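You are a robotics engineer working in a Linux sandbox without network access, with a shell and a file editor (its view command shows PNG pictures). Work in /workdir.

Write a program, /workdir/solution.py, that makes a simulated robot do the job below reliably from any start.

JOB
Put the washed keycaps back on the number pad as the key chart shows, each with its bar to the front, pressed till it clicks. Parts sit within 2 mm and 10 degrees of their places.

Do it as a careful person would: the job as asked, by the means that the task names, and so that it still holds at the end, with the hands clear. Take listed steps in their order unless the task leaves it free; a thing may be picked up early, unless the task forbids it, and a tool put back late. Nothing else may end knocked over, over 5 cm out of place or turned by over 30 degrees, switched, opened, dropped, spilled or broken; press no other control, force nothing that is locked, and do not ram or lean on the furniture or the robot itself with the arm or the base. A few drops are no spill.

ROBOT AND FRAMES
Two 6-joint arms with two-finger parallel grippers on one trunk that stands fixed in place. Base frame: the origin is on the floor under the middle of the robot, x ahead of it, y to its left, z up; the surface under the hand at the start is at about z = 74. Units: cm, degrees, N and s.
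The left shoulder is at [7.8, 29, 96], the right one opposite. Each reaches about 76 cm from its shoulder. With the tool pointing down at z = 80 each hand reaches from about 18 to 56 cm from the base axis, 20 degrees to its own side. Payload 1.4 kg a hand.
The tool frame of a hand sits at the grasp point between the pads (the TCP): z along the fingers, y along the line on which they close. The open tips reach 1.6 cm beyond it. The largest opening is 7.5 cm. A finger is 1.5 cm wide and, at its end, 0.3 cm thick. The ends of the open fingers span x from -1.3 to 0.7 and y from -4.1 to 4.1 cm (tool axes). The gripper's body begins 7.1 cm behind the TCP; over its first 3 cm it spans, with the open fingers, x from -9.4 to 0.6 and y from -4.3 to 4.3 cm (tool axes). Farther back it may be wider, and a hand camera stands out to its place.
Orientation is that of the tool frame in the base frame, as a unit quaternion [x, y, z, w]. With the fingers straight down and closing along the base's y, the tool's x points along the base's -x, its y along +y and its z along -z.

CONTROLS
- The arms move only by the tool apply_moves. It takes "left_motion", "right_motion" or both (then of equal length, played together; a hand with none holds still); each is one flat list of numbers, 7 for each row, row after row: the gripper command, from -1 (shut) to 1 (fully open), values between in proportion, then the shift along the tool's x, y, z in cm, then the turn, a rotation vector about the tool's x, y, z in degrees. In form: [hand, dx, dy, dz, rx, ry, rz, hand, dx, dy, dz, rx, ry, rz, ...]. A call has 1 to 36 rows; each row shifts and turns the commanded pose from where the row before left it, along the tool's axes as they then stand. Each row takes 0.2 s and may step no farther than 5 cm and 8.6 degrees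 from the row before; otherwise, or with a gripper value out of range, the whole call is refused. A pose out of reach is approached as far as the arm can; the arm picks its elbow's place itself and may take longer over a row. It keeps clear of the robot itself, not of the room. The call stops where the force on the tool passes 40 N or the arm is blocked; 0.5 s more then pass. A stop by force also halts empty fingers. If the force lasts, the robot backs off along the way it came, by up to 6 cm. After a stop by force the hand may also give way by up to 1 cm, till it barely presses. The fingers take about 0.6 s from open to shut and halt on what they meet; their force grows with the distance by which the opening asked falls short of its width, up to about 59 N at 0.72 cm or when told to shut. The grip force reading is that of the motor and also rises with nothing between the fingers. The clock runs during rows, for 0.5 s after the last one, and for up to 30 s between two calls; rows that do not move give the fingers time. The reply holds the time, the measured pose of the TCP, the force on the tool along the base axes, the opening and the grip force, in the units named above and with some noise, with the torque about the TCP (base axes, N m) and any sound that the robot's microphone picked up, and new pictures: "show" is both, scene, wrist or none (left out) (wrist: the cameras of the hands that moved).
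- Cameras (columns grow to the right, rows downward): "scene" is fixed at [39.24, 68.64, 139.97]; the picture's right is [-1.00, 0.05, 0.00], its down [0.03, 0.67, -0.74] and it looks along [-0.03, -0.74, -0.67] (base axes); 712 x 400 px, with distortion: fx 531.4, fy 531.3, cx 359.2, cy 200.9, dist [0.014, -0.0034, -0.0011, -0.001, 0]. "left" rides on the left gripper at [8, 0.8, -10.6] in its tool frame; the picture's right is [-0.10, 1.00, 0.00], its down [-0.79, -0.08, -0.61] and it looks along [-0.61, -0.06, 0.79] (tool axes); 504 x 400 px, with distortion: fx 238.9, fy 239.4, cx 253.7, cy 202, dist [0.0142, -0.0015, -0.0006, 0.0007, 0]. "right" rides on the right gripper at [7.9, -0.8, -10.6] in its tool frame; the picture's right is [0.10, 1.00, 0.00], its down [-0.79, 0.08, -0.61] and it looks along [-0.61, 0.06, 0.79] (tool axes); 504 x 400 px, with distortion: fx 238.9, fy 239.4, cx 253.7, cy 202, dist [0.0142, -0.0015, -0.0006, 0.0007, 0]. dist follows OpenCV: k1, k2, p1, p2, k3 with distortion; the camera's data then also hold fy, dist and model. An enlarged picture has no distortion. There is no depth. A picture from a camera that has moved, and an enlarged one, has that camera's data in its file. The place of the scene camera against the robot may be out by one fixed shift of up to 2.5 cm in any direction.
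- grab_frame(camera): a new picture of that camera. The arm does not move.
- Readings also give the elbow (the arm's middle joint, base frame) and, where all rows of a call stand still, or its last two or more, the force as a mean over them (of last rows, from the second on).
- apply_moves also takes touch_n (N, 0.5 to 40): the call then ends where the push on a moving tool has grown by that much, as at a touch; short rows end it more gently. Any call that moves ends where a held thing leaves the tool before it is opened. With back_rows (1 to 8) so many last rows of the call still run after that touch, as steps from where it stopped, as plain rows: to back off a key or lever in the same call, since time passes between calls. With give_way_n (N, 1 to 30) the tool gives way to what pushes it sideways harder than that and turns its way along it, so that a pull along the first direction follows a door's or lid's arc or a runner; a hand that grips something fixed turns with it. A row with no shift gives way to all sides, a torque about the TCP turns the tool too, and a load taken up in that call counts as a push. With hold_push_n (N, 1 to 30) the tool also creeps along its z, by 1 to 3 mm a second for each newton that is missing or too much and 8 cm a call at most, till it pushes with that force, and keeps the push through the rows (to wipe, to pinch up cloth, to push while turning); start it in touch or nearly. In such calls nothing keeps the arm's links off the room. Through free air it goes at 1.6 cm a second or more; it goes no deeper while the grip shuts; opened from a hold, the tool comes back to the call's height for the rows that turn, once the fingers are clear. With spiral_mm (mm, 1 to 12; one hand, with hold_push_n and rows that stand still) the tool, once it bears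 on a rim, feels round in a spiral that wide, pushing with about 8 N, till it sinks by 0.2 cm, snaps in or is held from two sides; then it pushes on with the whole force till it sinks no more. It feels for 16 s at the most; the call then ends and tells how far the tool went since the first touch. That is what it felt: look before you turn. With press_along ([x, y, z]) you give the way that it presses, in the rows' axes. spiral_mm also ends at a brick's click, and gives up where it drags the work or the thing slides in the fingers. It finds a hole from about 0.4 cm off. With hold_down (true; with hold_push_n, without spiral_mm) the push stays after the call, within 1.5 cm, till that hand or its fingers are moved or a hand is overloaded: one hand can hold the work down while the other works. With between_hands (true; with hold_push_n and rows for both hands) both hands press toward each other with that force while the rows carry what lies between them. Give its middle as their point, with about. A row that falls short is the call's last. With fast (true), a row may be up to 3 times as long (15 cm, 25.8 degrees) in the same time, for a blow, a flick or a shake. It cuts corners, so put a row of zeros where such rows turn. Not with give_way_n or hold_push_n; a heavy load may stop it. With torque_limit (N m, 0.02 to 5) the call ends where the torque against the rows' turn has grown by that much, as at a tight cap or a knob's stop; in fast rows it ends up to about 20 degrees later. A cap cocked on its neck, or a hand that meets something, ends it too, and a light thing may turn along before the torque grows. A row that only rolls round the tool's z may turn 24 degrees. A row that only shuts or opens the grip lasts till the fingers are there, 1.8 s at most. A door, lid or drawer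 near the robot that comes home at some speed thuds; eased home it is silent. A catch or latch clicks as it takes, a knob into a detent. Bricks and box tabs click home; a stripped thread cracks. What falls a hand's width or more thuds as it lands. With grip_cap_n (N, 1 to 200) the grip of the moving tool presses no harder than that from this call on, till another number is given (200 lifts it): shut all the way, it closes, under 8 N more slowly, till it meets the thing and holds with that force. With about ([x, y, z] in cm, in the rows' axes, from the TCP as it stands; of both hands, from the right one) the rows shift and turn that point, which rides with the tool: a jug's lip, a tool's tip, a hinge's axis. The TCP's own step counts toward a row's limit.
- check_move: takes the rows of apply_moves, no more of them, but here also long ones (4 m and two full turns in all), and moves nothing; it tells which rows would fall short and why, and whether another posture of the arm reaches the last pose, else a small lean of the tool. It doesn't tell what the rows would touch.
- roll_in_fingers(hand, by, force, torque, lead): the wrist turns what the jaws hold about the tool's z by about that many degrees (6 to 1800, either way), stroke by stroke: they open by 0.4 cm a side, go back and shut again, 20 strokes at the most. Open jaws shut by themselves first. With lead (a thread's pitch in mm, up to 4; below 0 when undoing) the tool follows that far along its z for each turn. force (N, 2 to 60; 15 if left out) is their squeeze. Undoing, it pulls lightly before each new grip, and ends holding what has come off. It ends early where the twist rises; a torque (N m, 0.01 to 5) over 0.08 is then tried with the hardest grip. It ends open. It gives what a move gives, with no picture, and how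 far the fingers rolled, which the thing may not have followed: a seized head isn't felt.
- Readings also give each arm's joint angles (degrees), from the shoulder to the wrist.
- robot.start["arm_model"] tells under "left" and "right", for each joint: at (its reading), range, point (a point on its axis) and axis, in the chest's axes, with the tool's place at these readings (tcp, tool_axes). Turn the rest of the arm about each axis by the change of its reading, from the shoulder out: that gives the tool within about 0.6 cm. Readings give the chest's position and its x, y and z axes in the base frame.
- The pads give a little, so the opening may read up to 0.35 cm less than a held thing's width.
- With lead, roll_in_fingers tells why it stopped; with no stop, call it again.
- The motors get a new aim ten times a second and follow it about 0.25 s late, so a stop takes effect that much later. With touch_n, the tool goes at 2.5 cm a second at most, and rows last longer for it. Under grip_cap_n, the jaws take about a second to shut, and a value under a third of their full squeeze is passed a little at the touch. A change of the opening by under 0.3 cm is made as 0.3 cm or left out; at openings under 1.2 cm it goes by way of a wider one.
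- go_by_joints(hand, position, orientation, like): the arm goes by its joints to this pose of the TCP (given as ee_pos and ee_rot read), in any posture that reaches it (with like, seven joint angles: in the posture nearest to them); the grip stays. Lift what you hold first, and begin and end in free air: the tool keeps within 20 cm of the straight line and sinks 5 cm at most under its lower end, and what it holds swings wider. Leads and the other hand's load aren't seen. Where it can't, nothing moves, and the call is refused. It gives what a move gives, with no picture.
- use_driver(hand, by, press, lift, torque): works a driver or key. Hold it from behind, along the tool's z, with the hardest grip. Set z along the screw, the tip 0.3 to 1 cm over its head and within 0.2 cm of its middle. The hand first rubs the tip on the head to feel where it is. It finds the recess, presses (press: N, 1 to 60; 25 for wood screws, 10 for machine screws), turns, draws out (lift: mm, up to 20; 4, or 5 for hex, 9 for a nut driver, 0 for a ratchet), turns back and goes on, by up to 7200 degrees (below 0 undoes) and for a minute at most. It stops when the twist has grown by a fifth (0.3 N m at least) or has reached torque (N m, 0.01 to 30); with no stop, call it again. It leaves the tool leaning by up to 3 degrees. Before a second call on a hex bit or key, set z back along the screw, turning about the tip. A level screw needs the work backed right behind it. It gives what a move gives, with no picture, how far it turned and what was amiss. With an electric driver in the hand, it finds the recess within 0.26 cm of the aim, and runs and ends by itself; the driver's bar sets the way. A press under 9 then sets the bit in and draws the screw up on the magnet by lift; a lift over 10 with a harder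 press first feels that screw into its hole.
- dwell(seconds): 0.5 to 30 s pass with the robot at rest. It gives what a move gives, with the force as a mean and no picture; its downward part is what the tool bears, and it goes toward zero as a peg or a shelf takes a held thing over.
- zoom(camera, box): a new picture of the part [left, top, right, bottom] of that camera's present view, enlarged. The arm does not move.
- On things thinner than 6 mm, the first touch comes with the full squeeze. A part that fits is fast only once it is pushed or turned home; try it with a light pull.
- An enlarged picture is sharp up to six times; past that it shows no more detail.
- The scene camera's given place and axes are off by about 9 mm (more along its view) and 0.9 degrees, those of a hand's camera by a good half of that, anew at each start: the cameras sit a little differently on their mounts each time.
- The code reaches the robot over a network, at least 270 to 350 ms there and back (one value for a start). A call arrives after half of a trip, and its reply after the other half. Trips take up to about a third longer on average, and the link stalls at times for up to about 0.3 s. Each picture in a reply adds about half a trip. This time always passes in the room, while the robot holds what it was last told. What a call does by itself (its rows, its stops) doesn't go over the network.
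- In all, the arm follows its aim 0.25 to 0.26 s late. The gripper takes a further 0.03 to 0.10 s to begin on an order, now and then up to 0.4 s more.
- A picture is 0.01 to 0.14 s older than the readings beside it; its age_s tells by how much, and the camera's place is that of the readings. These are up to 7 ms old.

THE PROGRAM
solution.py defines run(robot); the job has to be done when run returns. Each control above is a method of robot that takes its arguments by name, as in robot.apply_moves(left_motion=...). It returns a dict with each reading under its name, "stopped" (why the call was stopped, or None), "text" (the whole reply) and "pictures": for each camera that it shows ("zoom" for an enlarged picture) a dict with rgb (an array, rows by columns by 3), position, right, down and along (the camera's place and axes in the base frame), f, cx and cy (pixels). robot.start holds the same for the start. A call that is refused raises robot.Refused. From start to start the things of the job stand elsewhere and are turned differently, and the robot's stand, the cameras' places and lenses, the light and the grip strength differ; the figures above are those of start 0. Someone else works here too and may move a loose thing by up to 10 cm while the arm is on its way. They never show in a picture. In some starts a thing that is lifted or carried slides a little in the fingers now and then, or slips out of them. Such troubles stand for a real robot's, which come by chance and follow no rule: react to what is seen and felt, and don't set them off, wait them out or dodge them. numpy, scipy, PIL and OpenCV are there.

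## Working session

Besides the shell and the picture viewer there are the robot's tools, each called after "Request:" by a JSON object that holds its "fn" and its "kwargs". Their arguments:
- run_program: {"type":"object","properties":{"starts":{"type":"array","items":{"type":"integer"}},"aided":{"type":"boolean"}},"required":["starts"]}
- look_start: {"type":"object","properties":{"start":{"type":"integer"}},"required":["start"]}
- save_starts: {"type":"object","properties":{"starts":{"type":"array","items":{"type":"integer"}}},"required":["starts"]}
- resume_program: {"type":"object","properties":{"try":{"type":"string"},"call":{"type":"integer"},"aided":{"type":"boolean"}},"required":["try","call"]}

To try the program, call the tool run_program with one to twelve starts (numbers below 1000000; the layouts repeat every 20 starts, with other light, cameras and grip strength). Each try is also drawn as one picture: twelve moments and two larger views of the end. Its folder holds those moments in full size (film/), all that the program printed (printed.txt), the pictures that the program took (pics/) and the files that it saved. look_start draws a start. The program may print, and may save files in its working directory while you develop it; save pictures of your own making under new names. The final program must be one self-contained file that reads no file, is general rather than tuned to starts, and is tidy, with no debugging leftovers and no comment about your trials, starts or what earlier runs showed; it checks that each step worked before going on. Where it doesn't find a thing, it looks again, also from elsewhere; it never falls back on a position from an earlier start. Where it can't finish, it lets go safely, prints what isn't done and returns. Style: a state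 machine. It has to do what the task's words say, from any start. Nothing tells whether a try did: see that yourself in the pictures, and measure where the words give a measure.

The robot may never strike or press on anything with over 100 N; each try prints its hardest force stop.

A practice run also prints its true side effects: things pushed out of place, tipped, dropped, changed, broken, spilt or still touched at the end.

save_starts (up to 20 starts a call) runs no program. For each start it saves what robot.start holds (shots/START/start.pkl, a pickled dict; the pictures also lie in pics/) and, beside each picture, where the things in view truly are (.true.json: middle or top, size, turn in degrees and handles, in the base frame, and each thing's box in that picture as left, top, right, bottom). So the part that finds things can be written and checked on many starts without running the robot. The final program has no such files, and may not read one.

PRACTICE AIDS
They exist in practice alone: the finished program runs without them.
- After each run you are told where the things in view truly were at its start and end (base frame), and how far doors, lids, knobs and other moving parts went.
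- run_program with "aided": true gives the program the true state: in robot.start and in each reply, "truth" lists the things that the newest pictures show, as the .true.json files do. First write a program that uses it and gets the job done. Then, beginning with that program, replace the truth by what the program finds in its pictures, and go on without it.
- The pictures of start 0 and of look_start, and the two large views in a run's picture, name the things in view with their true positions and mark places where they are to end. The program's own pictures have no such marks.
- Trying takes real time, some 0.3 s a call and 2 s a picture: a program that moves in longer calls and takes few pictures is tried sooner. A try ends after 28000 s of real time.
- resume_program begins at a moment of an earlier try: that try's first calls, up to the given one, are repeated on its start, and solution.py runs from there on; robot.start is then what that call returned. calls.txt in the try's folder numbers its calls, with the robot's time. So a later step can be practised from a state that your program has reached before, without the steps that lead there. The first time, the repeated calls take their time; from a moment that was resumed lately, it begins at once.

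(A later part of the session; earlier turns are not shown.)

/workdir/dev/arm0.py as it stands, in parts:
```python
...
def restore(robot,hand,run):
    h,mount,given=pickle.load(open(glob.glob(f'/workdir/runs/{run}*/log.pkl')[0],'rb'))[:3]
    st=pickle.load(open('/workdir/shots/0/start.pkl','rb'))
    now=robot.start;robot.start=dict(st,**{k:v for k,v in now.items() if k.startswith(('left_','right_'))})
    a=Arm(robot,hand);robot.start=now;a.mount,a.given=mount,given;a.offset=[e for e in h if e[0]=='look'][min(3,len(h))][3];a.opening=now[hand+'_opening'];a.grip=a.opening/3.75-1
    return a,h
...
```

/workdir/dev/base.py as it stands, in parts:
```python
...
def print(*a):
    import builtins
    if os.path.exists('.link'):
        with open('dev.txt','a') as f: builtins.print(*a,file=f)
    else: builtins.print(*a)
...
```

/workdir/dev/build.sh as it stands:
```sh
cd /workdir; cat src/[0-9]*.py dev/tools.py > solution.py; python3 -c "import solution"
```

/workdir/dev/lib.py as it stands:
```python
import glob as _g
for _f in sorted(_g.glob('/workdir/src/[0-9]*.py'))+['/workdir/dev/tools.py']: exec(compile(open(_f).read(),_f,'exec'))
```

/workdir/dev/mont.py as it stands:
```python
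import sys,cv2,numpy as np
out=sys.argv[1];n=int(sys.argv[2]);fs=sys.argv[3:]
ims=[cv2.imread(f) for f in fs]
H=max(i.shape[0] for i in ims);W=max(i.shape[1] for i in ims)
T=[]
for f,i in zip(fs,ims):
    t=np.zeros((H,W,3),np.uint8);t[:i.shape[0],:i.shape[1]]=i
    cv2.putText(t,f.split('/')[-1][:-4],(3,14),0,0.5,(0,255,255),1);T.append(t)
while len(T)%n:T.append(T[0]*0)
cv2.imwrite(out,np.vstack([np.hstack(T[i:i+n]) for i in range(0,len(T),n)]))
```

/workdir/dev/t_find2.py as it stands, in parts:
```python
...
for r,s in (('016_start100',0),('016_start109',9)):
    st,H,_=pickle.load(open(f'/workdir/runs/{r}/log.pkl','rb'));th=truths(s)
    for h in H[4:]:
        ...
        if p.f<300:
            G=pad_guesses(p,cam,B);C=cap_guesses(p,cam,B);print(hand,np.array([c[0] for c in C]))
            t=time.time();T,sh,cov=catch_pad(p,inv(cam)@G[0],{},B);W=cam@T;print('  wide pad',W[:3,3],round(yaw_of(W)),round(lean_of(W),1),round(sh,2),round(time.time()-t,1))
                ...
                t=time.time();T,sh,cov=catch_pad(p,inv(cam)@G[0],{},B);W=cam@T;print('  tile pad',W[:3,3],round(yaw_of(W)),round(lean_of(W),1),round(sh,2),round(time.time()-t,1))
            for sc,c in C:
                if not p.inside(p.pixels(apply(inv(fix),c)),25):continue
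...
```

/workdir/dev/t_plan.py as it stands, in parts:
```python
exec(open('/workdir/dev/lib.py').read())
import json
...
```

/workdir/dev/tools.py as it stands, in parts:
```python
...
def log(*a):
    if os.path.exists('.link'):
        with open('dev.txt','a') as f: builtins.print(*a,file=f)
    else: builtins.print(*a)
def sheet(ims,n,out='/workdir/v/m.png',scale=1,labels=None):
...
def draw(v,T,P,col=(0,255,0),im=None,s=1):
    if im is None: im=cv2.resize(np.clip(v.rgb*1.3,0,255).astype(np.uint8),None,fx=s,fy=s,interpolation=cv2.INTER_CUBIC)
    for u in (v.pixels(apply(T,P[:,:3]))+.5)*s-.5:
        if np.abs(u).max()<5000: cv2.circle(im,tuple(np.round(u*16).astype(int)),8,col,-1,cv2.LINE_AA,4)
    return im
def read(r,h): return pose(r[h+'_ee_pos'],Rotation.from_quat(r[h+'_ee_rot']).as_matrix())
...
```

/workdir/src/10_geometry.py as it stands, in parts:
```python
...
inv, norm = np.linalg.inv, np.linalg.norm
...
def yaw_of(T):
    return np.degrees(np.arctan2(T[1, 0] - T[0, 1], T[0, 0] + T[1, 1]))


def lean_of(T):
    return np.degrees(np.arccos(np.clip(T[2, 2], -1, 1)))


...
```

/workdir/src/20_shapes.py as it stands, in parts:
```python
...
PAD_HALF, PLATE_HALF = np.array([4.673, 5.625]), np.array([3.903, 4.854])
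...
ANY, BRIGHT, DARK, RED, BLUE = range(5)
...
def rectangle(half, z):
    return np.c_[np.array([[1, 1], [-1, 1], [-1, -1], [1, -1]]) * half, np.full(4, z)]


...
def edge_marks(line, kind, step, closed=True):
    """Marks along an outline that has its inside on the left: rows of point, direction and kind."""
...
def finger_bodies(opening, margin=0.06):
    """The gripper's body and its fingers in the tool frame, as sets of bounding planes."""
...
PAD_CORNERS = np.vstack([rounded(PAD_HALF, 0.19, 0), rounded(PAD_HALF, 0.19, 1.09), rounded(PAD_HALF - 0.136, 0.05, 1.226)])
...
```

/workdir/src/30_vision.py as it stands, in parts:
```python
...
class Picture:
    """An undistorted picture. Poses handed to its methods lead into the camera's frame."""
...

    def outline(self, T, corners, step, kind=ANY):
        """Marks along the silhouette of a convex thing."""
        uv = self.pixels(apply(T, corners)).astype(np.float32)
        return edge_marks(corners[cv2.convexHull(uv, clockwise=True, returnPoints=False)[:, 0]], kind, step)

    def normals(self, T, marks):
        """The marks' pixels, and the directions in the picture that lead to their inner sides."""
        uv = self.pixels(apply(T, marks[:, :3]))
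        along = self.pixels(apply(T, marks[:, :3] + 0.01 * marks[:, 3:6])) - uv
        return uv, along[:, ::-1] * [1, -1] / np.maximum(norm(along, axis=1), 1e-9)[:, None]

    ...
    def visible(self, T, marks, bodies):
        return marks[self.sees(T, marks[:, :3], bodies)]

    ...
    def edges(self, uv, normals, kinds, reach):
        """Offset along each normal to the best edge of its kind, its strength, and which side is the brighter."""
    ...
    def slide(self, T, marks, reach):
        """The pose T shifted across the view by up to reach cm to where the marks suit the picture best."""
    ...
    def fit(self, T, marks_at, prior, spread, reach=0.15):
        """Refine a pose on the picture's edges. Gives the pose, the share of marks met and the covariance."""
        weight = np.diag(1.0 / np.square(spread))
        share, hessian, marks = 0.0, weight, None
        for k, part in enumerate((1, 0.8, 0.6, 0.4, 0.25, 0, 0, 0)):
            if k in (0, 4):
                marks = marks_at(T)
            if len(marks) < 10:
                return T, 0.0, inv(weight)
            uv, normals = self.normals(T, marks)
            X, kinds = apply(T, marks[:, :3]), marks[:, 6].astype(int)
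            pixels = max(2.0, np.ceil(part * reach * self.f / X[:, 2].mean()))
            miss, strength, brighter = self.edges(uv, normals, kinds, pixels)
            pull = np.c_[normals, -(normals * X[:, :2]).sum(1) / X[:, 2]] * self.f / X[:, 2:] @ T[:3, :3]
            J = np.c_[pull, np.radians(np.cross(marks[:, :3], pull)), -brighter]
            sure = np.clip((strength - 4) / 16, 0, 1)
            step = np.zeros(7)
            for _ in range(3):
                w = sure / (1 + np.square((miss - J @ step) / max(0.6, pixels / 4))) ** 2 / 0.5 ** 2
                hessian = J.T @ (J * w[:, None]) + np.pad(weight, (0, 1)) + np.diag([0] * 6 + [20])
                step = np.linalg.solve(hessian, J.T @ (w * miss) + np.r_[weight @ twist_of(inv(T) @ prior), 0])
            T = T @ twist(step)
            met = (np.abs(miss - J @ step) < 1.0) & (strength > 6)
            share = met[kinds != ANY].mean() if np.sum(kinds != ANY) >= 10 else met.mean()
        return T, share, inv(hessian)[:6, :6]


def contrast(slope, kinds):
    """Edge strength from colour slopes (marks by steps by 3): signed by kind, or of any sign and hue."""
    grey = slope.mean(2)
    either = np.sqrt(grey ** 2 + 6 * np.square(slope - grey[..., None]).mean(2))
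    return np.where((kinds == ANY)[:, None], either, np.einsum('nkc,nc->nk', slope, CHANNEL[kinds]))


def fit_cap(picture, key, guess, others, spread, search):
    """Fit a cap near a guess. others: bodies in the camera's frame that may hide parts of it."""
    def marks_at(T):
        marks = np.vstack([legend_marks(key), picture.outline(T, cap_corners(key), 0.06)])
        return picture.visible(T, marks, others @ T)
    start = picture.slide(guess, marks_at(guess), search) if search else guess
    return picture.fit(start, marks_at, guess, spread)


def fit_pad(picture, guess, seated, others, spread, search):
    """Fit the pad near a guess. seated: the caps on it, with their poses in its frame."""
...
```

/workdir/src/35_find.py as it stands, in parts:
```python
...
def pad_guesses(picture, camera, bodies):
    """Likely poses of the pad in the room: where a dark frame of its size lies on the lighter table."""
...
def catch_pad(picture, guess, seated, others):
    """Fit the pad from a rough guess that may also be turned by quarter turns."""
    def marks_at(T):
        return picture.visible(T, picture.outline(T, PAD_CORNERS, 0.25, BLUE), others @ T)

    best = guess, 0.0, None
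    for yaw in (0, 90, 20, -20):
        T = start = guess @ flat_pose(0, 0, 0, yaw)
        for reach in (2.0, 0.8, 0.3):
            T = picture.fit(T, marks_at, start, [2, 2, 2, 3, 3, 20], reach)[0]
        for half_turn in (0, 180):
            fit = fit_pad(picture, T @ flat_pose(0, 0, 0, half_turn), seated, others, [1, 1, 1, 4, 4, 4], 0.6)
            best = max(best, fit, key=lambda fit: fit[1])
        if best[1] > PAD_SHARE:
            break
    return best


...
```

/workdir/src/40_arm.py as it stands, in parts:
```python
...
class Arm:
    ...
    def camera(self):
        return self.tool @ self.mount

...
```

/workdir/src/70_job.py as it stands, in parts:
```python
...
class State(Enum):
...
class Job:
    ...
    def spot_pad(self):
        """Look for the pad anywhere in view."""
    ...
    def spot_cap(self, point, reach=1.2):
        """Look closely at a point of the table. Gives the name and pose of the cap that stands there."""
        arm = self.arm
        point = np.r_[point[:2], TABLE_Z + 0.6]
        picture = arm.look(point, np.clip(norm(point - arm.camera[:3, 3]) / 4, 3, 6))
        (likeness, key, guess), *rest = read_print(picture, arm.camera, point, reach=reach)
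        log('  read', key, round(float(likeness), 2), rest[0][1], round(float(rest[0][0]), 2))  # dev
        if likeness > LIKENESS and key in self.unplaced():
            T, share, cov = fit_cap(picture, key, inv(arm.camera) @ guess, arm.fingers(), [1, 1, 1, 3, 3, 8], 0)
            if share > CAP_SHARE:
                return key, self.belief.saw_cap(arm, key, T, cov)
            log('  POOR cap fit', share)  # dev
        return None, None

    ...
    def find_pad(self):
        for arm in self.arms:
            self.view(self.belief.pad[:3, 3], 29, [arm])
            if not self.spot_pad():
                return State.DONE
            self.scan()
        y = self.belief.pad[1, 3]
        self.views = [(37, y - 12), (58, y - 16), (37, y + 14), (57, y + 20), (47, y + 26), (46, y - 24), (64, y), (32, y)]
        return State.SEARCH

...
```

View /workdir/v/m.png

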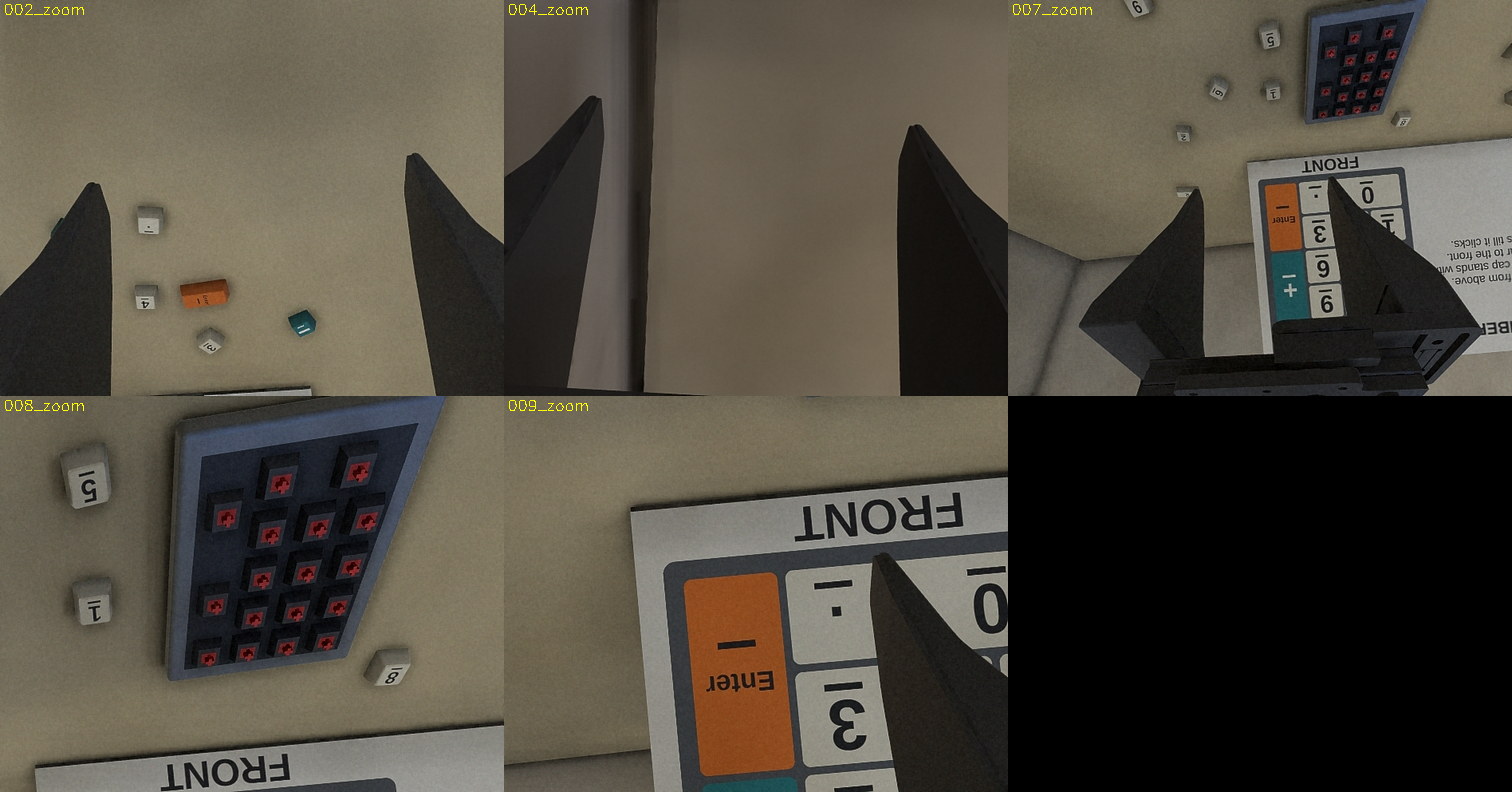

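```bash
cd /workdir; cat > dev/rl.py <<'E'
exec(open('/workdir/dev/lib.py').read())
import json,sys
class Look:pass
def load(run):
    d=glob.glob(f'/workdir/runs/{run}*')[0];st,H=pickle.load(open(d+'/log.pkl','rb'));fs=sorted(glob.glob(d+'/pics/*zoom.png'));L={};k=0;S=None
    for h in H:
        if h[0]=='state':S=h
        if h[0]=='look':
            l=Look();_,l.hand,l.shot,l.q,l.offset,l.opening,l.mount,l.call,l.camera=h;l.file=fs[k];k+=1
            _,l.state,l.key,_,l.pad,l.loose,l.seated,l.hold=S;L[l.call]=l;l.fingers=finger_bodies(l.opening)@l.mount
    return st,H,L
def pic(l): return Picture(dict(l.shot,rgb=cv2.imread(l.file)[...,::-1]))
def show_fit(p,T,marks,s=2,im=None,gain=1.3):
    if im is None: im=cv2.resize(np.clip(p.rgb*gain,0,255).astype(np.uint8),None,fx=s,fy=s,interpolation=cv2.INTER_CUBIC)
    uv,n=p.normals(T,marks);m,st,_=p.edges(uv,n,marks[:,6].astype(int),2.)
    ok=(np.abs(m)<1)&(st>6);draw(p,T,marks[ok],(0,255,0),im,s);draw(p,T,marks[~ok&(st>6)],(255,255,0),im,s);draw(p,T,marks[st<=6],(0,255,255),im,s);return im
LAST=[None]
_fit=Picture.fit
def _f(self,T,marks_at,*a,**k):
    r=_fit(self,T,marks_at,*a,**k);LAST[0]=marks_at;return r
Picture.fit=_f
E
cat > /tmp/a.py <<'E'
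exec(open('/workdir/dev/rl.py').read())
st,H,L=load('017');l=L[6];G=pad_guesses(pic(l),l.camera,finger_bodies(7.5,.25)@l.mount);l=L[7];p=pic(l)
T,sh,cov=catch_pad(p,inv(l.camera)@G[0],{},l.fingers);print(sh,lean_of(l.camera@T))
T,sh,cov=fit_pad(p,T,{},l.fingers,[1,1,1,4,4,4],0);print(sh,lean_of(l.camera@T));a=show_fit(p,T,LAST[0](T),gain=2)
T,sh,cov=fit_pad(p,T,{},l.fingers,[1,1,1,4,4,4],0.3);print(sh,lean_of(l.camera@T));b=show_fit(p,T,LAST[0](T),gain=2)
sheet([a[:640,250:],b[:640,250:]],2)
E
python3 /tmp/a.py
```

```text
0.5700218818380745 1.9273298488599866
0.5693989071038251 1.9228705622313063
0.9912376779846659 1.7261130447543567
```

View /workdir/v/m.png

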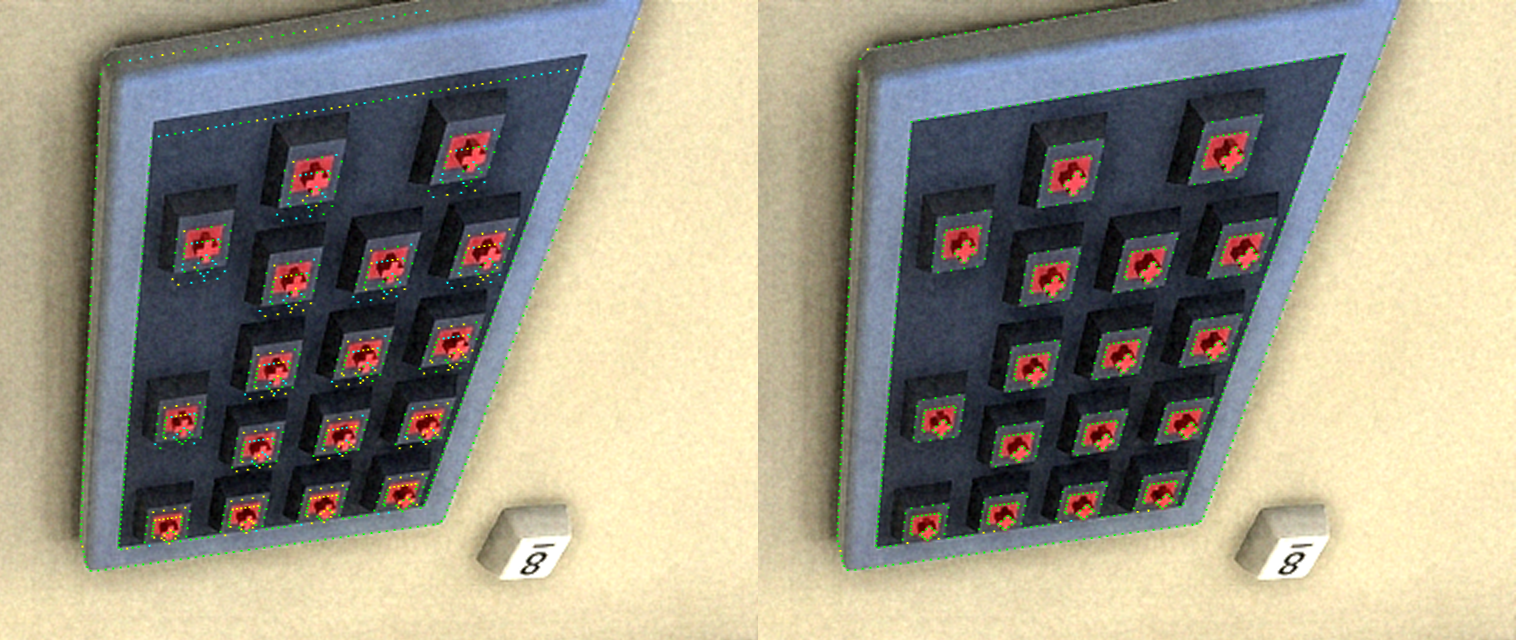

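```bash
cd /workdir; python3 - <<'E'
s=open('src/30_vision.py').read()
s=s.replace('''        return T, share, inv(hessian)[:6, :6]
''','''        return T, share, inv(hessian)[:6, :6]

    def match(self, guess, marks_at, spread, search):
        """Slide and fit in turn for as long as that helps."""
        best = guess, 0.0, np.diag(np.square(spread))
        for reach in (search, 0.35, 0.35):
            fit = self.fit(self.slide(best[0], marks_at(best[0]), reach), marks_at, guess, spread)
            gain, best = fit[1] - best[1], max(best, fit, key=lambda fit: fit[1])
            if gain < 0.03 or best[1] > 0.92:
                break
        return best
''')
s=s.replace('''    start = picture.slide(guess, marks_at(guess), search) if search else guess
    return picture.fit(start, marks_at, guess, spread)
''','''    return picture.match(guess, marks_at, spread, search)
''')
open('src/30_vision.py','w').write(s)
s=open('src/35_find.py').read()
s=s.replace('''        return picture.visible(T, picture.outline(T, PAD_CORNERS, 0.25, BLUE), others @ T)
''','''        return picture.visible(T, edge_marks(rectangle(PAD_HALF - 0.03, 1.12), BLUE, 0.25), others @ T)
''')
open('src/35_find.py','w').write(s)
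s=open('src/30_vision.py').read()
s=s.replace("def outline(self, T, corners, step, kind=ANY):","def outline(self, T, corners, step):").replace("returnPoints=False)[:, 0]], kind, step)","returnPoints=False)[:, 0]], ANY, step)")
open('src/30_vision.py','w').write(s)
s=open('src/70_job.py').read()
s=s.replace("[1, 1, 1, 3, 3, 8], 0)","[1, 1, 1, 3, 3, 8], 0.1)")
open('src/70_job.py','w').write(s)
s=open('dev/t_find2.py').read()
s=s.replace("print(hand,np.array([c[0] for c in C]))","print(hand)").replace("for sc,c in C:","for c in C[:0]:")
open('dev/t_find2.py','w').write(s)
E
python3 /tmp/a.py; python3 dev/t_find2.py; bash dev/build.sh
```

```text
0.9912376779846659 1.726065791771071
0.9912376779846659 1.7261421407221056
0.9912376779846659 1.7261781256360238
left
  wide pad [48.92  3.65 74.77] -91 2.9 0.86 0.2
  tile pad [48.96  3.67 74.76] -91 2.9 0.98 0.2
left
  wide pad [48.65  4.09 74.83] -91 2.2 0.98 0.1
left
  wide pad [49.16  6.85 74.67] 89 2.8 0.67 0.9
  tile pad [49.83  5.44 73.28] 86 4.3 0.37 1.0
right
  wide pad [48.93  6.56 75.04] -90 3.3 0.77 0.8
  tile pad [48.94  6.61 75.04] -90 3.5 0.96 0.2
right
  wide pad [48.1   5.06 74.94] 0 3.2 0.61 0.6
right
  wide pad [49.6   5.73 75.33] -90 3.5 0.88 0.4
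  tile pad [49.59  5.73 75.36] -90 3.4 0.97 0.4
left
  wide pad [52.81  4.61 74.08] 7 0.6 0.93 0.2
  tile pad [52.82  4.65 74.12] 7 0.7 0.99 0.1
left
  wide pad [52.85  5.03 73.7 ] 7 1.4 0.92 0.1
left
  wide pad [53.3   4.38 73.99] 7 1.1 0.89 0.2
  tile pad [53.    4.63 74.43] 5 4.7 0.58 1.1
right
  wide pad [52.93  4.68 74.69] 3 2.4 0.82 0.2
  tile pad [52.91  4.69 74.74] 3 2.4 0.95 0.2
right
  wide pad [38.19 26.02 74.3 ] 53 3.1 0.68 0.3
right
  wide pad [53.57  4.5  75.18] 3 2.3 0.86 0.3
  tile pad [53.58  4.54 75.18] 3 2.3 0.97 0.3
```

Request:
{"fn": "run_program", "kwargs": {"starts": [24]}}

```text
start 24: the program ran to its end; ended at 33 s after 21 calls; force stops 0; side effects: none; picture: runs/018_start24/film.png
truly, at the start (base frame, cm): number pad middle [48.5, 15.0, 74.7], turned -90.0 degrees; lock keycap middle [38.1, 8.7, 74.5], turned -52.0 degrees; slash keycap middle [29.9, -6.3, 74.5], turned -79.0 degrees; star keycap middle [42.0, 27.5, 74.5], turned -43.0 degrees; minus keycap middle [53.9, 43.8, 74.5], turned -65.0 degrees; seven keycap middle [36.0, 3.3, 74.5], turned -114.0 degrees; eight keycap middle [56.0, 22.8, 74.5], turned -95.0 degrees; nine keycap middle [40.4, -3.3, 74.5], turned -83.0 degrees; plus keycap middle [32.6, 22.3, 74.5], turned -127.0 degrees; four keycap middle [49.0, 31.8, 74.5], turned -98.0 degrees; five keycap middle [44.3, 6.9, 74.5], turned -85.0 degrees; six keycap middle [48.5, 1.0, 74.5], turned -41.0 degrees; one keycap middle [49.6, 6.7, 74.5], turned -90.0 degrees; two keycap middle [53.7, -4.8, 74.5], turned -104.0 degrees; three keycap middle [54.9, 35.9, 74.5], turned -53.0 degrees; enter keycap middle [49.3, 36.4, 74.5], turned 3.0 degrees
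truly, at the end (base frame, cm): number pad middle [48.5, 15.0, 74.7], turned -90.0 degrees; lock keycap middle [38.1, 8.7, 74.5], turned -52.0 degrees; slash keycap middle [29.9, -6.3, 74.5], turned -79.0 degrees; star keycap middle [42.0, 27.5, 74.5], turned -43.0 degrees; minus keycap middle [53.9, 43.8, 74.5], turned -65.0 degrees; seven keycap middle [36.0, 3.3, 74.5], turned -114.0 degrees; eight keycap middle [56.0, 22.8, 74.5], turned -95.0 degrees; nine keycap middle [40.4, -3.3, 74.5], turned -83.0 degrees; plus keycap middle [32.6, 22.3, 74.5], turned -127.0 degrees; four keycap middle [49.0, 31.8, 74.5], turned -98.0 degrees; five keycap middle [44.3, 6.9, 74.5], turned -85.0 degrees; six keycap middle [48.5, 1.0, 74.5], turned -41.0 degrees; one keycap middle [49.6, 6.7, 74.5], turned -90.0 degrees; two keycap middle [53.7, -4.8, 74.5], turned -104.0 degrees; three keycap middle [54.9, 35.9, 74.5], turned -53.0 degrees; enter keycap middle [49.3, 36.4, 74.5], turned 3.0 degrees
```

```bash
cd /workdir; cat runs/018*/dev.txt; python3 dev/mont.py v/m.png 3 $(ls runs/018*/pics/*zoom.png | tail -3)
```

```text
0 CALIBRATE None 0
mount left [-0.31 -0.01 -0.69  0.27  0.26 -0.45] 0.9090909090909091
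mount right [ 0.8  -0.11  0.11  0.26  0.78  0.18] 1.0
4 FIND_PAD None 3
  spot_pad [48.47 14.35 74.01] -90 0.99
    PAD MOVED [ 1.53 -9.35  0.19  1.25  1.5  89.66]
    pad miss [ 0.    0.    0.19  1.75  0.16 -0.  ] offset [-0.36  0.51 -0.74  1.19  1.2   0.51]
  read two 0.95 three 0.81
    cap two [53.61 -4.81 73.96] -104 miss [ 0.12 -0.15  0.52]
  read six 0.97 nine 0.91
    cap six [48.34  1.02 74.  ] -41 miss [0.   0.16 0.34]
  read eight 0.95 six 0.89
    cap eight [56.02 22.95 73.94] -95 miss [ 0.13 -0.16  0.41]
  read one 0.98 two 0.74
    cap one [49.48  6.81 73.98] -90 miss [0.04 0.02 0.72]
  read dot 0.61 star 0.51
  read five 0.97 six 0.86
    cap five [44.12  6.95 74.01] -85 miss [-0.02 -0.11  0.74]
  read eight 0.74 six 0.72
  spot_pad [46.77 14.54 74.17] -92 0.59
  spot_pad [68.5  13.94 71.12] -96 0.33
END 21 25
```

View /workdir/v/m.png

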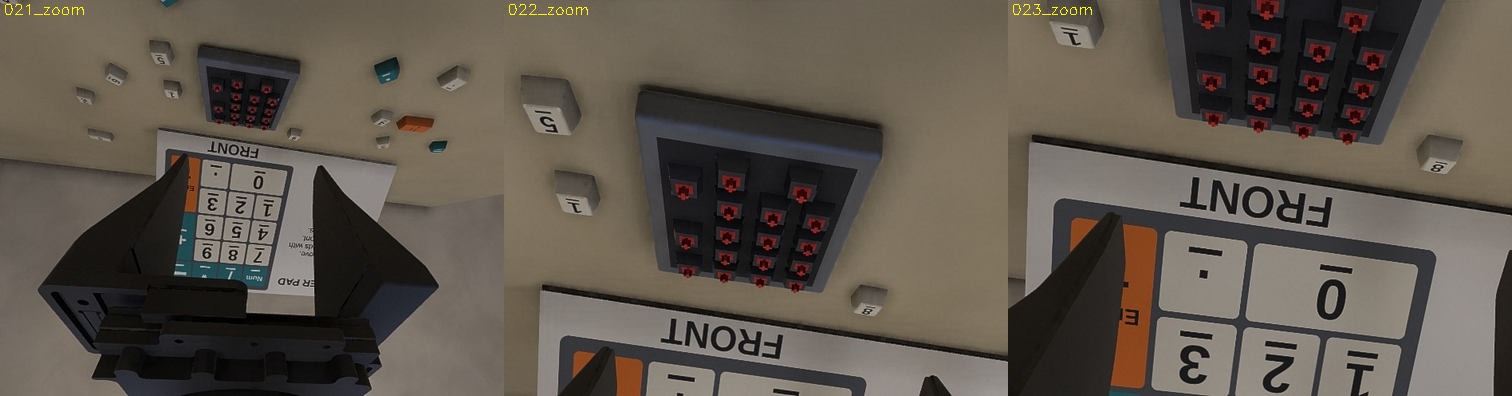

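```bash
cd /workdir; python3 - <<'E'
s=open('src/35_find.py').read()
s=s.replace("seated, others, [1, 1, 1, 4, 4, 4], 0.6)","seated, others, [1, 1, 1, 4, 4, 4], 2.2)")
open('src/35_find.py','w').write(s)
s=open('src/70_job.py').read()
s=s.replace('''            if not self.spot_pad():
                return State.DONE
''','''            self.spot_pad()
''')
open('src/70_job.py','w').write(s)
E
cat > /tmp/a.py <<'E'
exec(open('/workdir/dev/rl.py').read())
st,H,L=load('018');c=sorted(L)[-3];l=L[c];G=pad_guesses(pic(l),l.camera,finger_bodies(7.5,.25)@l.mount);l=L[c+1];p=pic(l)
print(G[0][:3,3],yaw_of(G[0]),l.q);t=time.time()
T,sh,cov=catch_pad(p,inv(l.camera)@G[0],{},l.fingers);print(sh,lean_of(l.camera@T),(l.camera@T)[:3,3],time.time()-t)
a=show_fit(p,T,LAST[0](T),gain=2)
sheet([a],1)
E
python3 /tmp/a.py; python3 dev/t_find2.py | grep tile; bash dev/build.sh
```

```text
[48.   14.67 74.2 ] 82.5 [ 62.09  53.89  38.71  66.05 -34.12  55.08]
0.5926701570680628 1.2779641995834723 [46.77 14.54 74.17] 2.054368257522583
  tile pad [48.96  3.67 74.76] -91 2.9 0.98 0.3
  tile pad [49.16  4.91 74.66] -91 2.8 0.98 1.8
  tile pad [48.94  6.61 75.04] -90 3.5 0.96 0.4
  tile pad [49.59  5.73 75.36] -90 3.4 0.97 0.8
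  tile pad [52.82  4.65 74.12] 7 0.7 0.99 0.3
  tile pad [51.22  6.05 74.  ] -173 1.0 0.69 2.0
  tile pad [52.91  4.69 74.74] 3 2.4 0.95 0.3
  tile pad [53.58  4.54 75.18] 3 2.3 0.97 0.5
```

Request:
{"fn": "run_program", "kwargs": {"starts": [24]}}

```text
start 24: the program ran to its end; ended at 301 s after 183 calls; force stops 0; side effects: kp plus is still touched; picture: runs/019_start24/film.png
truly, at the start (base frame, cm): number pad middle [48.5, 15.0, 74.7], turned -90.0 degrees; lock keycap middle [38.1, 8.7, 74.5], turned -52.0 degrees; slash keycap middle [29.9, -6.3, 74.5], turned -79.0 degrees; star keycap middle [42.0, 27.5, 74.5], turned -43.0 degrees; minus keycap middle [53.9, 43.8, 74.5], turned -65.0 degrees; seven keycap middle [36.0, 3.3, 74.5], turned -114.0 degrees; eight keycap middle [56.0, 22.8, 74.5], turned -95.0 degrees; nine keycap middle [40.4, -3.3, 74.5], turned -83.0 degrees; plus keycap middle [32.6, 22.3, 74.5], turned -127.0 degrees; four keycap middle [49.0, 31.8, 74.5], turned -98.0 degrees; five keycap middle [44.3, 6.9, 74.5], turned -85.0 degrees; six keycap middle [48.5, 1.0, 74.5], turned -41.0 degrees; one keycap middle [49.6, 6.7, 74.5], turned -90.0 degrees; two keycap middle [53.7, -4.8, 74.5], turned -104.0 degrees; three keycap middle [54.9, 35.9, 74.5], turned -53.0 degrees; enter keycap middle [49.3, 36.4, 74.5], turned 3.0 degrees
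truly, at the end (base frame, cm):
```

```bash
cd /workdir; tail -n +18 runs/019*/dev.txt | grep -v -e '  read' | cut -c1-130 | head -330
```

```text
  spot_pad [46.74 14.55 74.14] -92 0.59
  spot_pad [62.16 14.13 73.98] -5 0.31
    cap star [42.58 26.79 74.  ] -44 miss [-0.21 -1.85 -0.71]
    cap dot [42.31 32.93 74.02] 77 miss [-0.08 -0.54 -1.01]
    cap minus [55.23 42.95 73.96] -67 miss [0.19 0.02 0.39]
    cap four [49.89 30.9  74.01] -100 miss [-0.04 -0.01  0.24]
    cap three [55.95 34.93 73.99] -54 miss [ 0.03 -0.18 -0.13]
28 SEARCH None 32
    cap slash [29.8  -6.06 74.06] -78 miss [-0.2   0.36  0.09]
    cap lock [37.93  9.   74.06] -53 miss [-0.12 -0.7   0.49]
    cap seven [35.78  3.54 74.05] -114 miss [-0.08  0.17  0.62]
    cap nine [40.07 -2.97 74.01] -83 miss [-0.03  0.1   0.52]
36 SEARCH None 40
    cap zero [65.86 -8.94 73.97] -100 miss [ 0.15 -0.09  0.94]
41 SEARCH None 43
    cap plus [32.06 22.57 74.01] -126 miss [-0.06  0.27 -0.39]
46 SEARCH None 47
    cap three [54.65 36.21 73.95] -53 miss [ 0.22 -0.23  0.3 ]
51 SEARCH None 51
    cap minus [53.6  44.1  73.98] -65 miss [ 0.03 -0.54  0.49]
    cap enter [48.94 36.6  74.05] 3 miss [-0.09 -0.26  0.05]
55 SEARCH None 54
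55 CHOOSE None 54
  seating cost 5.6
55 APPROACH minus 54
  plan left tilt 5 
    cap minus [53.69 43.82 74.01] -65 miss [-0.09  0.62 -0.18]
57 GRASP minus 57
    landed [ 0.04 -0.19  0.48 -0.44  0.09 -0.29] [-1  1  1 -1 -1 -1]
    cap minus [53.75 43.88 74.  ] -65 miss [-0.01  0.46 -0.44]
  at grasp [0.03 0.01 0.  ] 1.0
  shut 1.58
60 CARRY minus 61
   TEXT 61 ['stopped in row 12 (left hand): the held thing left the tool; the commanded pose is now the measured one']
61 RELEASE minus 64
62 CHOOSE minus 66
  seating cost 5.6
62 APPROACH star 66
  plan left tilt 5 
    cap star [41.85 27.8  73.99] -43 miss [0.03 0.44 0.1 ]
64 GRASP star 68
    landed [-0.09  0.27  0.21  0.    0.11 -0.05] [-1  1  1 -1 -1 -1]
    cap star [41.83 27.57 73.95] -43 miss [ 0.09  0.6  -0.16]
  at grasp [-0.19  0.29 -0.16] 1.0
    landed [ 0.04  0.03 -0.01  0.27 -0.23  0.29] [-1  1  1 -1 -1 -1]
    cap star [41.87 27.57 73.97] -43 miss [ 0.05  0.53 -0.06]
  at grasp [-0.07  0.02 -0.03] 1.0
  shut 1.62
69 CARRY star 74
70 INSERT star 77
  held [ 0.07  0.01  0.3   0.37 -0.03  0.79] 1.0 1.62
  pad 0.98
    pad miss [ 0.04  0.24 -0.24  0.61 -0.69  0.3 ] offset [-0.35  0.53 -0.72  0.61  2.09  0.44]
    landed [-0.12  0.13  0.11  0.01  0.17 -0.13] [-1  1  1 -1 -1 -1]
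  held [ 0.05  0.    0.34  0.01 -0.75  0.38] 1.0 1.62
  pad 0.96
    pad miss [-0.01 -0.    0.04  0.2  -0.46 -0.06] offset [-0.42  0.53 -0.8   0.55  2.23  0.52]
  INSERT [ 0.02 -0.03  1.62  0.02 -0.45 -0.53]
73 PRESS star 81
   TEXT 76 ['heard: snap']
  PRESS 25 True
77 RELEASE star 88
  AFTER [ 0.01  0.    1.51  0.15 -0.84 -0.5 ] 0.97 1.0
79 CHOOSE star 90
  seating cost 5.6
79 APPROACH slash 90
  plan left tilt 5 
    cap slash [29.87 -6.32 74.  ] -79 miss [-0.11 -0.31  1.65]
81 GRASP slash 93
    landed [-0.19  0.08  0.    0.04  0.08 -0.5 ] [-1  1  1 -1 -1 -1]
    cap slash [29.72 -6.37 74.02] -79 miss [-0.04 -0.12  1.13]
  at grasp [-0.07 -0.01 -0.11] 1.0
  shut 1.6
84 CARRY slash 96
85 INSERT slash 99
  held [ 0.    0.15  0.17  0.98 -0.14 -0.6 ] 1.0 1.6
  pad 0.99
    pad miss [ 0.19 -0.25  0.22 -0.48  0.21 -0.2 ] offset [-0.4   0.44 -0.71  0.74  1.53  0.18]
    landed [ 0.05 -0.03 -0.09  0.07  0.06  0.04] [-1  1  1 -1 -1 -1]
  held [ 0.    0.11  0.21  1.07 -0.19 -0.52] 1.0 1.6
  pad 0.98
    pad miss [ 0.1   0.18  0.1  -0.15  0.34  0.16] offset [-0.18  0.34 -0.61  0.82  1.43  0.06]
  INSERT [-0.25  0.07  1.81 -0.24 -0.14  0.22]
    landed [-0.02 -0.31  0.77 -0.5   0.53  0.04] [-1  1  1 -1 -1 -1]
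  held [ 0.    0.11  0.22  1.22 -0.15 -0.47] 1.0 1.6
  pad 0.98
    pad miss [ 0.12  0.11  0.04  0.    0.21 -0.01] offset [-0.08  0.32 -0.63  0.87  1.43 -0.02]
  INSERT [-0.04  0.01  1.58  0.08  0.36 -0.08]
90 PRESS slash 108
   TEXT 92 ['stops so far: 1', 'stopped in row 2 (left hand): the arm was blocked (hand on something outside); the commanded pose 
  PRESS 29 False
   TEXT 93 ['stops so far: 1']
93 RELEASE slash 114
   TEXT 94 ['stops so far: 1']
  AFTER [-0.04  0.03  1.58  0.39  0.12 -1.3 ] 0.93 1.0
95 CHOOSE slash 116
  seating cost 5.6
95 APPROACH lock 116
  plan left tilt 5 
   TEXT 96 ['stops so far: 1']
    cap lock [38.17  8.84 74.  ] -52 miss [ 0.02 -0.84  0.67]
97 GRASP lock 118
   TEXT 98 ['stops so far: 1']
    landed [-0.2   0.84 -0.08  0.36 -0.17 -0.05] [-1  1  1 -1 -1 -1]
    cap lock [38.13  8.76 73.96] -52 miss [ 0.07 -0.71  0.28]
  at grasp [-0.46  0.06 -0.45] 1.0
   TEXT 100 ['stops so far: 1']
    landed [-0.05  0.54  0.39 -0.44  0.05 -0.2 ] [-1  1  1 -1 -1 -1]
    cap lock [38.1   8.73 73.98] -52 miss [ 0.03 -0.48  0.37]
  at grasp [-0.25  0.09 -0.47] 1.0
   TEXT 102 ['stops so far: 1']
    landed [ 0.02  0.73 -0.04 -0.22 -0.16  0.2 ] [-1  1  1 -1 -1 -1]
    cap lock [38.09  8.71 73.99] -52 miss [ 0.01 -0.38  0.48]
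  at grasp [-0.18  0.02 -0.48] 1.0
   TEXT 104 ['stops so far: 1']
  shut 1.68
104 CARRY lock 126
   TEXT 105 ['stops so far: 1']
105 INSERT lock 128
  held [-0.    0.12  0.5   0.74  0.38  0.  ] 1.0 1.65
  pad 0.94
    pad miss [-0.08 -0.14 -0.14  0.21  0.16 -0.37] offset [-0.29  0.4  -0.63  0.86  1.3   0.05]
   TEXT 107 ['stops so far: 1']
    landed [-0.16 -0.17  0.19  0.47  0.63  0.04] [-1  1  1 -1 -1 -1]
  held [-0.    0.12  0.5   0.93  0.25  0.06] 1.0 1.65
  pad 0.92
    pad miss [0.04 0.17 0.1  0.06 0.08 0.07] offset [-0.18  0.29 -0.56  0.9   1.32  0.03]
  INSERT [-0.32 -0.2   1.82 -0.26  0.55  0.  ]
   TEXT 109 ['stops so far: 1']
    landed [0.14 0.02 0.04 0.37 0.29 0.03] [-1  1  1 -1 -1 -1]
  held [-0.    0.13  0.49  1.14  0.19  0.13] 1.0 1.65
  pad 0.91
    pad miss [ 0.03  0.03  0.04  0.    0.07 -0.06] offset [-0.16  0.27 -0.55  0.92  1.32  0.02]
  INSERT [-0.05  0.02  1.59 -0.19  0.3   0.1 ]
110 PRESS lock 137
   TEXT 111 ['stops so far: 1']
   TEXT 112 ['stops so far: 2', 'stopped in row 2 (left hand): the arm was blocked (hand on something outside); the commanded pose
  PRESS 29 False
   TEXT 113 ['stops so far: 2']
113 RELEASE lock 143
   TEXT 114 ['stops so far: 2']
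  AFTER [-0.04  0.01  1.59  0.2   0.08  0.33] 0.87 1.0
115 CHOOSE lock 146
  seating cost 5.6
115 APPROACH nine 146
  plan left tilt 5 
   TEXT 116 ['stops so far: 2']
    cap nine [40.15 -3.15 74.07] -83 miss [-0.24  0.42  0.82]
117 GRASP nine 149
   TEXT 118 ['stops so far: 2']
    landed [-0.11  0.71 -0.11 -0.13 -0.18  0.02] [-1  1  1 -1 -1 -1]
    cap nine [40.03 -3.22 74.03] -83 miss [-0.06  0.34  0.51]
  at grasp [-0.12  0.12 -0.5 ] 1.0
   TEXT 120 ['stops so far: 2']
    landed [ 0.1   0.65 -0.03  0.22 -0.02  0.14] [-1  1  1 -1 -1 -1]
    cap nine [40.04 -3.22 74.02] -83 miss [-0.04  0.46  0.39]
  at grasp [-0.21  0.3  -0.51] 1.0
   TEXT 122 ['stops so far: 2']
    landed [-0.02  0.55 -0.37 -0.26  0.15  0.05] [-1  1  1 -1 -1 -1]
    cap nine [40.04 -3.23 73.98] -83 miss [0.02 0.12 0.49]
  at grasp [ 0.1  -0.05 -0.27] 1.0
   TEXT 124 ['stops so far: 2']
  shut 1.63
124 CARRY nine 156
   TEXT 125 ['stops so far: 2']
125 INSERT nine 158
  held [-0.    0.02  0.45  0.53 -0.05  0.63] 1.0 1.63
  pad 0.88
    pad miss [ 0.11  0.16  0.04  0.04 -0.12  1.73] offset [ 0.11  0.45 -0.51  0.99  1.35 -0.27]
   TEXT 127 ['stops so far: 2']
    landed [-0.09 -0.36  0.58  0.06  0.47 -0.17] [-1  1  1 -1 -1 -1]
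  held [-0.    0.02  0.45  0.84 -0.48  0.51] 1.0 1.63
  pad 0.89
    pad miss [ 0.08  0.11  0.15 -0.02 -0.23  0.52] offset [ 0.2   0.31 -0.46  0.97  1.38 -0.31]
  INSERT [-0.25 -0.13  1.83  0.42 -0.03  0.03]
   TEXT 129 ['stops so far: 2']
    landed [ 0.13 -0.27  0.59 -0.13  0.14 -0.26] [-1  1  1 -1 -1 -1]
  held [-0.01  0.02  0.45  0.9  -0.45  0.45] 1.0 1.63
  pad 0.9
    pad miss [ 0.05  0.01  0.05 -0.07 -0.07  0.1 ] offset [ 0.21  0.26 -0.45  0.95  1.37 -0.3 ]
  INSERT [ 0.01  0.02  1.6   0.08 -0.    0.16]
130 PRESS nine 167
   TEXT 131 ['heard: snap', 'stops so far: 2']
  PRESS 25 True
   TEXT 132 ['stops so far: 2']
132 RELEASE nine 171
   TEXT 133 ['stops so far: 2']
  AFTER [ 0.    0.02  1.49  0.66 -0.09  0.03] 0.9 1.0
134 CHOOSE nine 174
  seating cost 5.6
134 APPROACH eight 174
  plan left tilt 5 
   TEXT 135 ['stops so far: 2']
    cap eight [55.94 23.51 74.01] -94 miss [ 0.03  0.88 -1.2 ]
136 GRASP eight 177
   TEXT 137 ['stops so far: 2']
    landed [ 0.07 -0.3   1.36 -0.85  0.42  0.15] [-1  1  1 -1 -1 -1]
    cap eight [55.98 23.28 73.99] -94 miss [ 0.02  0.76 -0.7 ]
  at grasp [-0.12  0.44 -0.28] 1.0
   TEXT 139 ['stops so far: 2']
    landed [ 0.12 -0.35  1.02 -0.6   0.18 -0.24] [-1  1  1 -1 -1 -1]
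    cap eight [55.99 23.29 74.01] -94 miss [-0.01  0.71 -0.67]
  at grasp [-0.02  0.2  -0.12] 1.0
   TEXT 141 ['stops so far: 2']
  shut 1.65
141 CARRY eight 182
   TEXT 142 ['stops so far: 2']
142 INSERT eight 184
  held [ 0.15  0.    0.49 -0.72 -0.31  0.41] 1.0 1.65
  pad 0.88
    pad miss [-0.19 -0.02 -0.23  0.55 -0.6  -0.32] offset [-0.04 -0.01  0.39  0.2   1.96 -0.27]
   TEXT 144 ['stops so far: 2']
    landed [-0.    0.06  0.4  -0.1  -0.21 -0.09] [-1  1  1 -1 -1 -1]
  held [ 0.15  0.01  0.5  -0.55 -0.63  0.39] 1.0 1.65
  pad 0.86
    pad miss [ 0.03  0.02  0.11  0.23 -0.71 -0.23] offset [-0.08 -0.26  0.69 -0.04  2.13 -0.24]
  INSERT [-0.   -0.04  1.61  0.5  -0.3  -0.16]
145 PRESS eight 189
   TEXT 146 ['stops so far: 2']
   TEXT 147 ['stops so far: 3', 'stopped in row 2 (left hand): the arm was blocked (hand on something outside); the commanded pose
  PRESS 29 False
   TEXT 148 ['stops so far: 3']
148 RELEASE eight 196
   TEXT 149 ['stops so far: 3']
  AFTER [ 0.02 -0.04  1.82  0.32 -0.06 -0.39] 0.81 1.0
150 CHOOSE eight 199
  seating cost 5.6
150 APPROACH seven 200
  plan left tilt 5 
   TEXT 151 ['stops so far: 3']
    cap seven [35.96  3.65 73.99] -113 miss [0.01 0.19 1.26]
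152 GRASP seven 203
   TEXT 153 ['stops so far: 3']
    landed [-0.08  0.09  0.25  0.16 -1.23 -0.06] [-1  1  1 -1 -1 -1]
    cap seven [35.84  3.6  73.99] -113 miss [0.01 0.39 0.91]
  at grasp [-0.4  -0.12 -0.1 ] 1.0
   TEXT 155 ['stops so far: 3']
    landed [ 0.05  0.1   0.28 -0.05 -1.26  0.05] [-1  1  1 -1 -1 -1]
    cap seven [35.83  3.66 74.  ] -113 miss [0.   0.28 0.9 ]
  at grasp [-0.38 -0.17 -0.14] 1.0
   TEXT 157 ['stops so far: 3']
    landed [ 0.04 -0.26  0.3  -0.13 -1.01  0.06] [-1  1  1 -1 -1 -1]
    cap seven [35.75  3.63 73.99] -113 miss [0.   0.38 0.73]
  at grasp [-0.14 -0.1   0.08] 1.0
   TEXT 159 ['stops so far: 3']
  shut 1.55
159 CARRY seven 210
   TEXT 160 ['stops so far: 3']
160 INSERT seven 212
  held [-0.01  0.23  0.08  0.82  1.72  0.72] 1.0 1.55
  pad 0.92
    pad miss [ 0.13 -0.18  0.12 -0.71  0.18 -0.5 ] offset [-0.09 -0.16  0.35  0.36  1.62 -0.32]
   TEXT 162 ['stops so far: 3']
    landed [ 0.07  0.03  0.23 -0.2  -0.27 -0.  ] [-1  1  1 -1 -1 -1]
  held [-0.02  0.22  0.1   1.23  1.72  0.76] 1.0 1.55
  pad 0.86
    pad miss [ 0.06  0.01  0.09 -0.16  0.07 -0.73] offset [-0.06 -0.2   0.3   0.39  1.55 -0.27]
  INSERT [ 0.04 -0.01  1.6   0.19 -0.5  -0.51]
163 PRESS seven 218
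   TEXT 164 ['heard: snap', 'stops so far: 3']
  PRESS 25 True
   TEXT 165 ['stops so far: 3']
165 RELEASE seven 223
   TEXT 166 ['stops so far: 3']
  AFTER [ 0.    0.03  1.48  0.66  0.1  -0.56] 0.88 1.0
167 CHOOSE seven 228
  seating cost 5.6
167 APPROACH plus 228
  plan left tilt 5 
   TEXT 168 ['stops so far: 3']
    cap plus [32.42 22.54 73.96] -126 miss [0.11 0.54 0.2 ]
169 GRASP plus 230
   TEXT 170 ['stops so far: 3']
    landed [ 0.02  0.75 -0.38  0.24 -0.44  0.06] [-1  1  1 -1 -1 -1]
    cap plus [32.37 22.55 74.01] -126 miss [-0.01  0.53 -0.07]
  at grasp [-0.04 -0.12 -0.27] 1.0
   TEXT 172 ['stops so far: 3']
    landed [ 0.04  0.27  0.07  0.06 -0.4  -0.2 ] [-1  1  1 -1 -1 -1]
    cap plus [32.4  22.59 73.99] -126 miss [0.02 0.42 0.09]
  at grasp [-0.2  -0.05 -0.1 ] 1.0
   TEXT 174 ['stops so far: 3']
  shut 1.6
174 CARRY plus 236
   TEXT 175 ['stops so far: 3']
175 INSERT plus 238
  held [-0.    0.27  0.23  0.37  0.19  0.38] 1.0 1.6
  pad 0.84
    pad miss [-0.02  0.33 -0.21 -0.33  0.36  2.05] offset [ 0.5   0.1   0.    0.59  1.43 -0.97]
   TEXT 177 ['stops so far: 3']
    landed [-0.06 -0.51  0.94 -0.65 -0.47  0.02] [-1  1  1 -1 -1 -1]
  held [-0.03  0.28  0.23  0.91  1.74  1.39] 1.0 1.6
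  pad 0.81
    pad miss [ 0.    0.    0.06 -0.05  0.1   0.28] offset [ 0.53  0.04  0.04  0.62  1.4  -0.98]
  INSERT [ 0.14 -0.13  1.71  0.53  0.94  0.79]
   TEXT 179 ['stops so far: 3']
    landed [-0.1  -0.76  1.06  0.2  -0.06  0.14] [-1  1  1 -1 -1 -1]
  held [-0.03  0.28  0.23  0.79  1.83  1.29] 1.0 1.6
  pad 0.81
    pad miss [-0.02  0.01  0.04  0.15 -0.    0.13] offset [ 0.51 -0.    0.07  0.64  1.44 -1.01]
  INSERT [-0.16 -0.41  1.83 -0.6   0.36 -0.35]
   TEXT 181 ['stops so far: 3']
    landed [-0.01 -0.16 -0.22  0.28 -0.07  0.18] [-1  1  1 -1 -1 -1]
  held [-0.03  0.28  0.23  0.8   1.86  1.21] 1.0 1.6
  pad 0.79
  pad 0.79
  pad 0.39
  pad 0.79
   TEXT 183 ['stops so far: 3']
END 183 261
```

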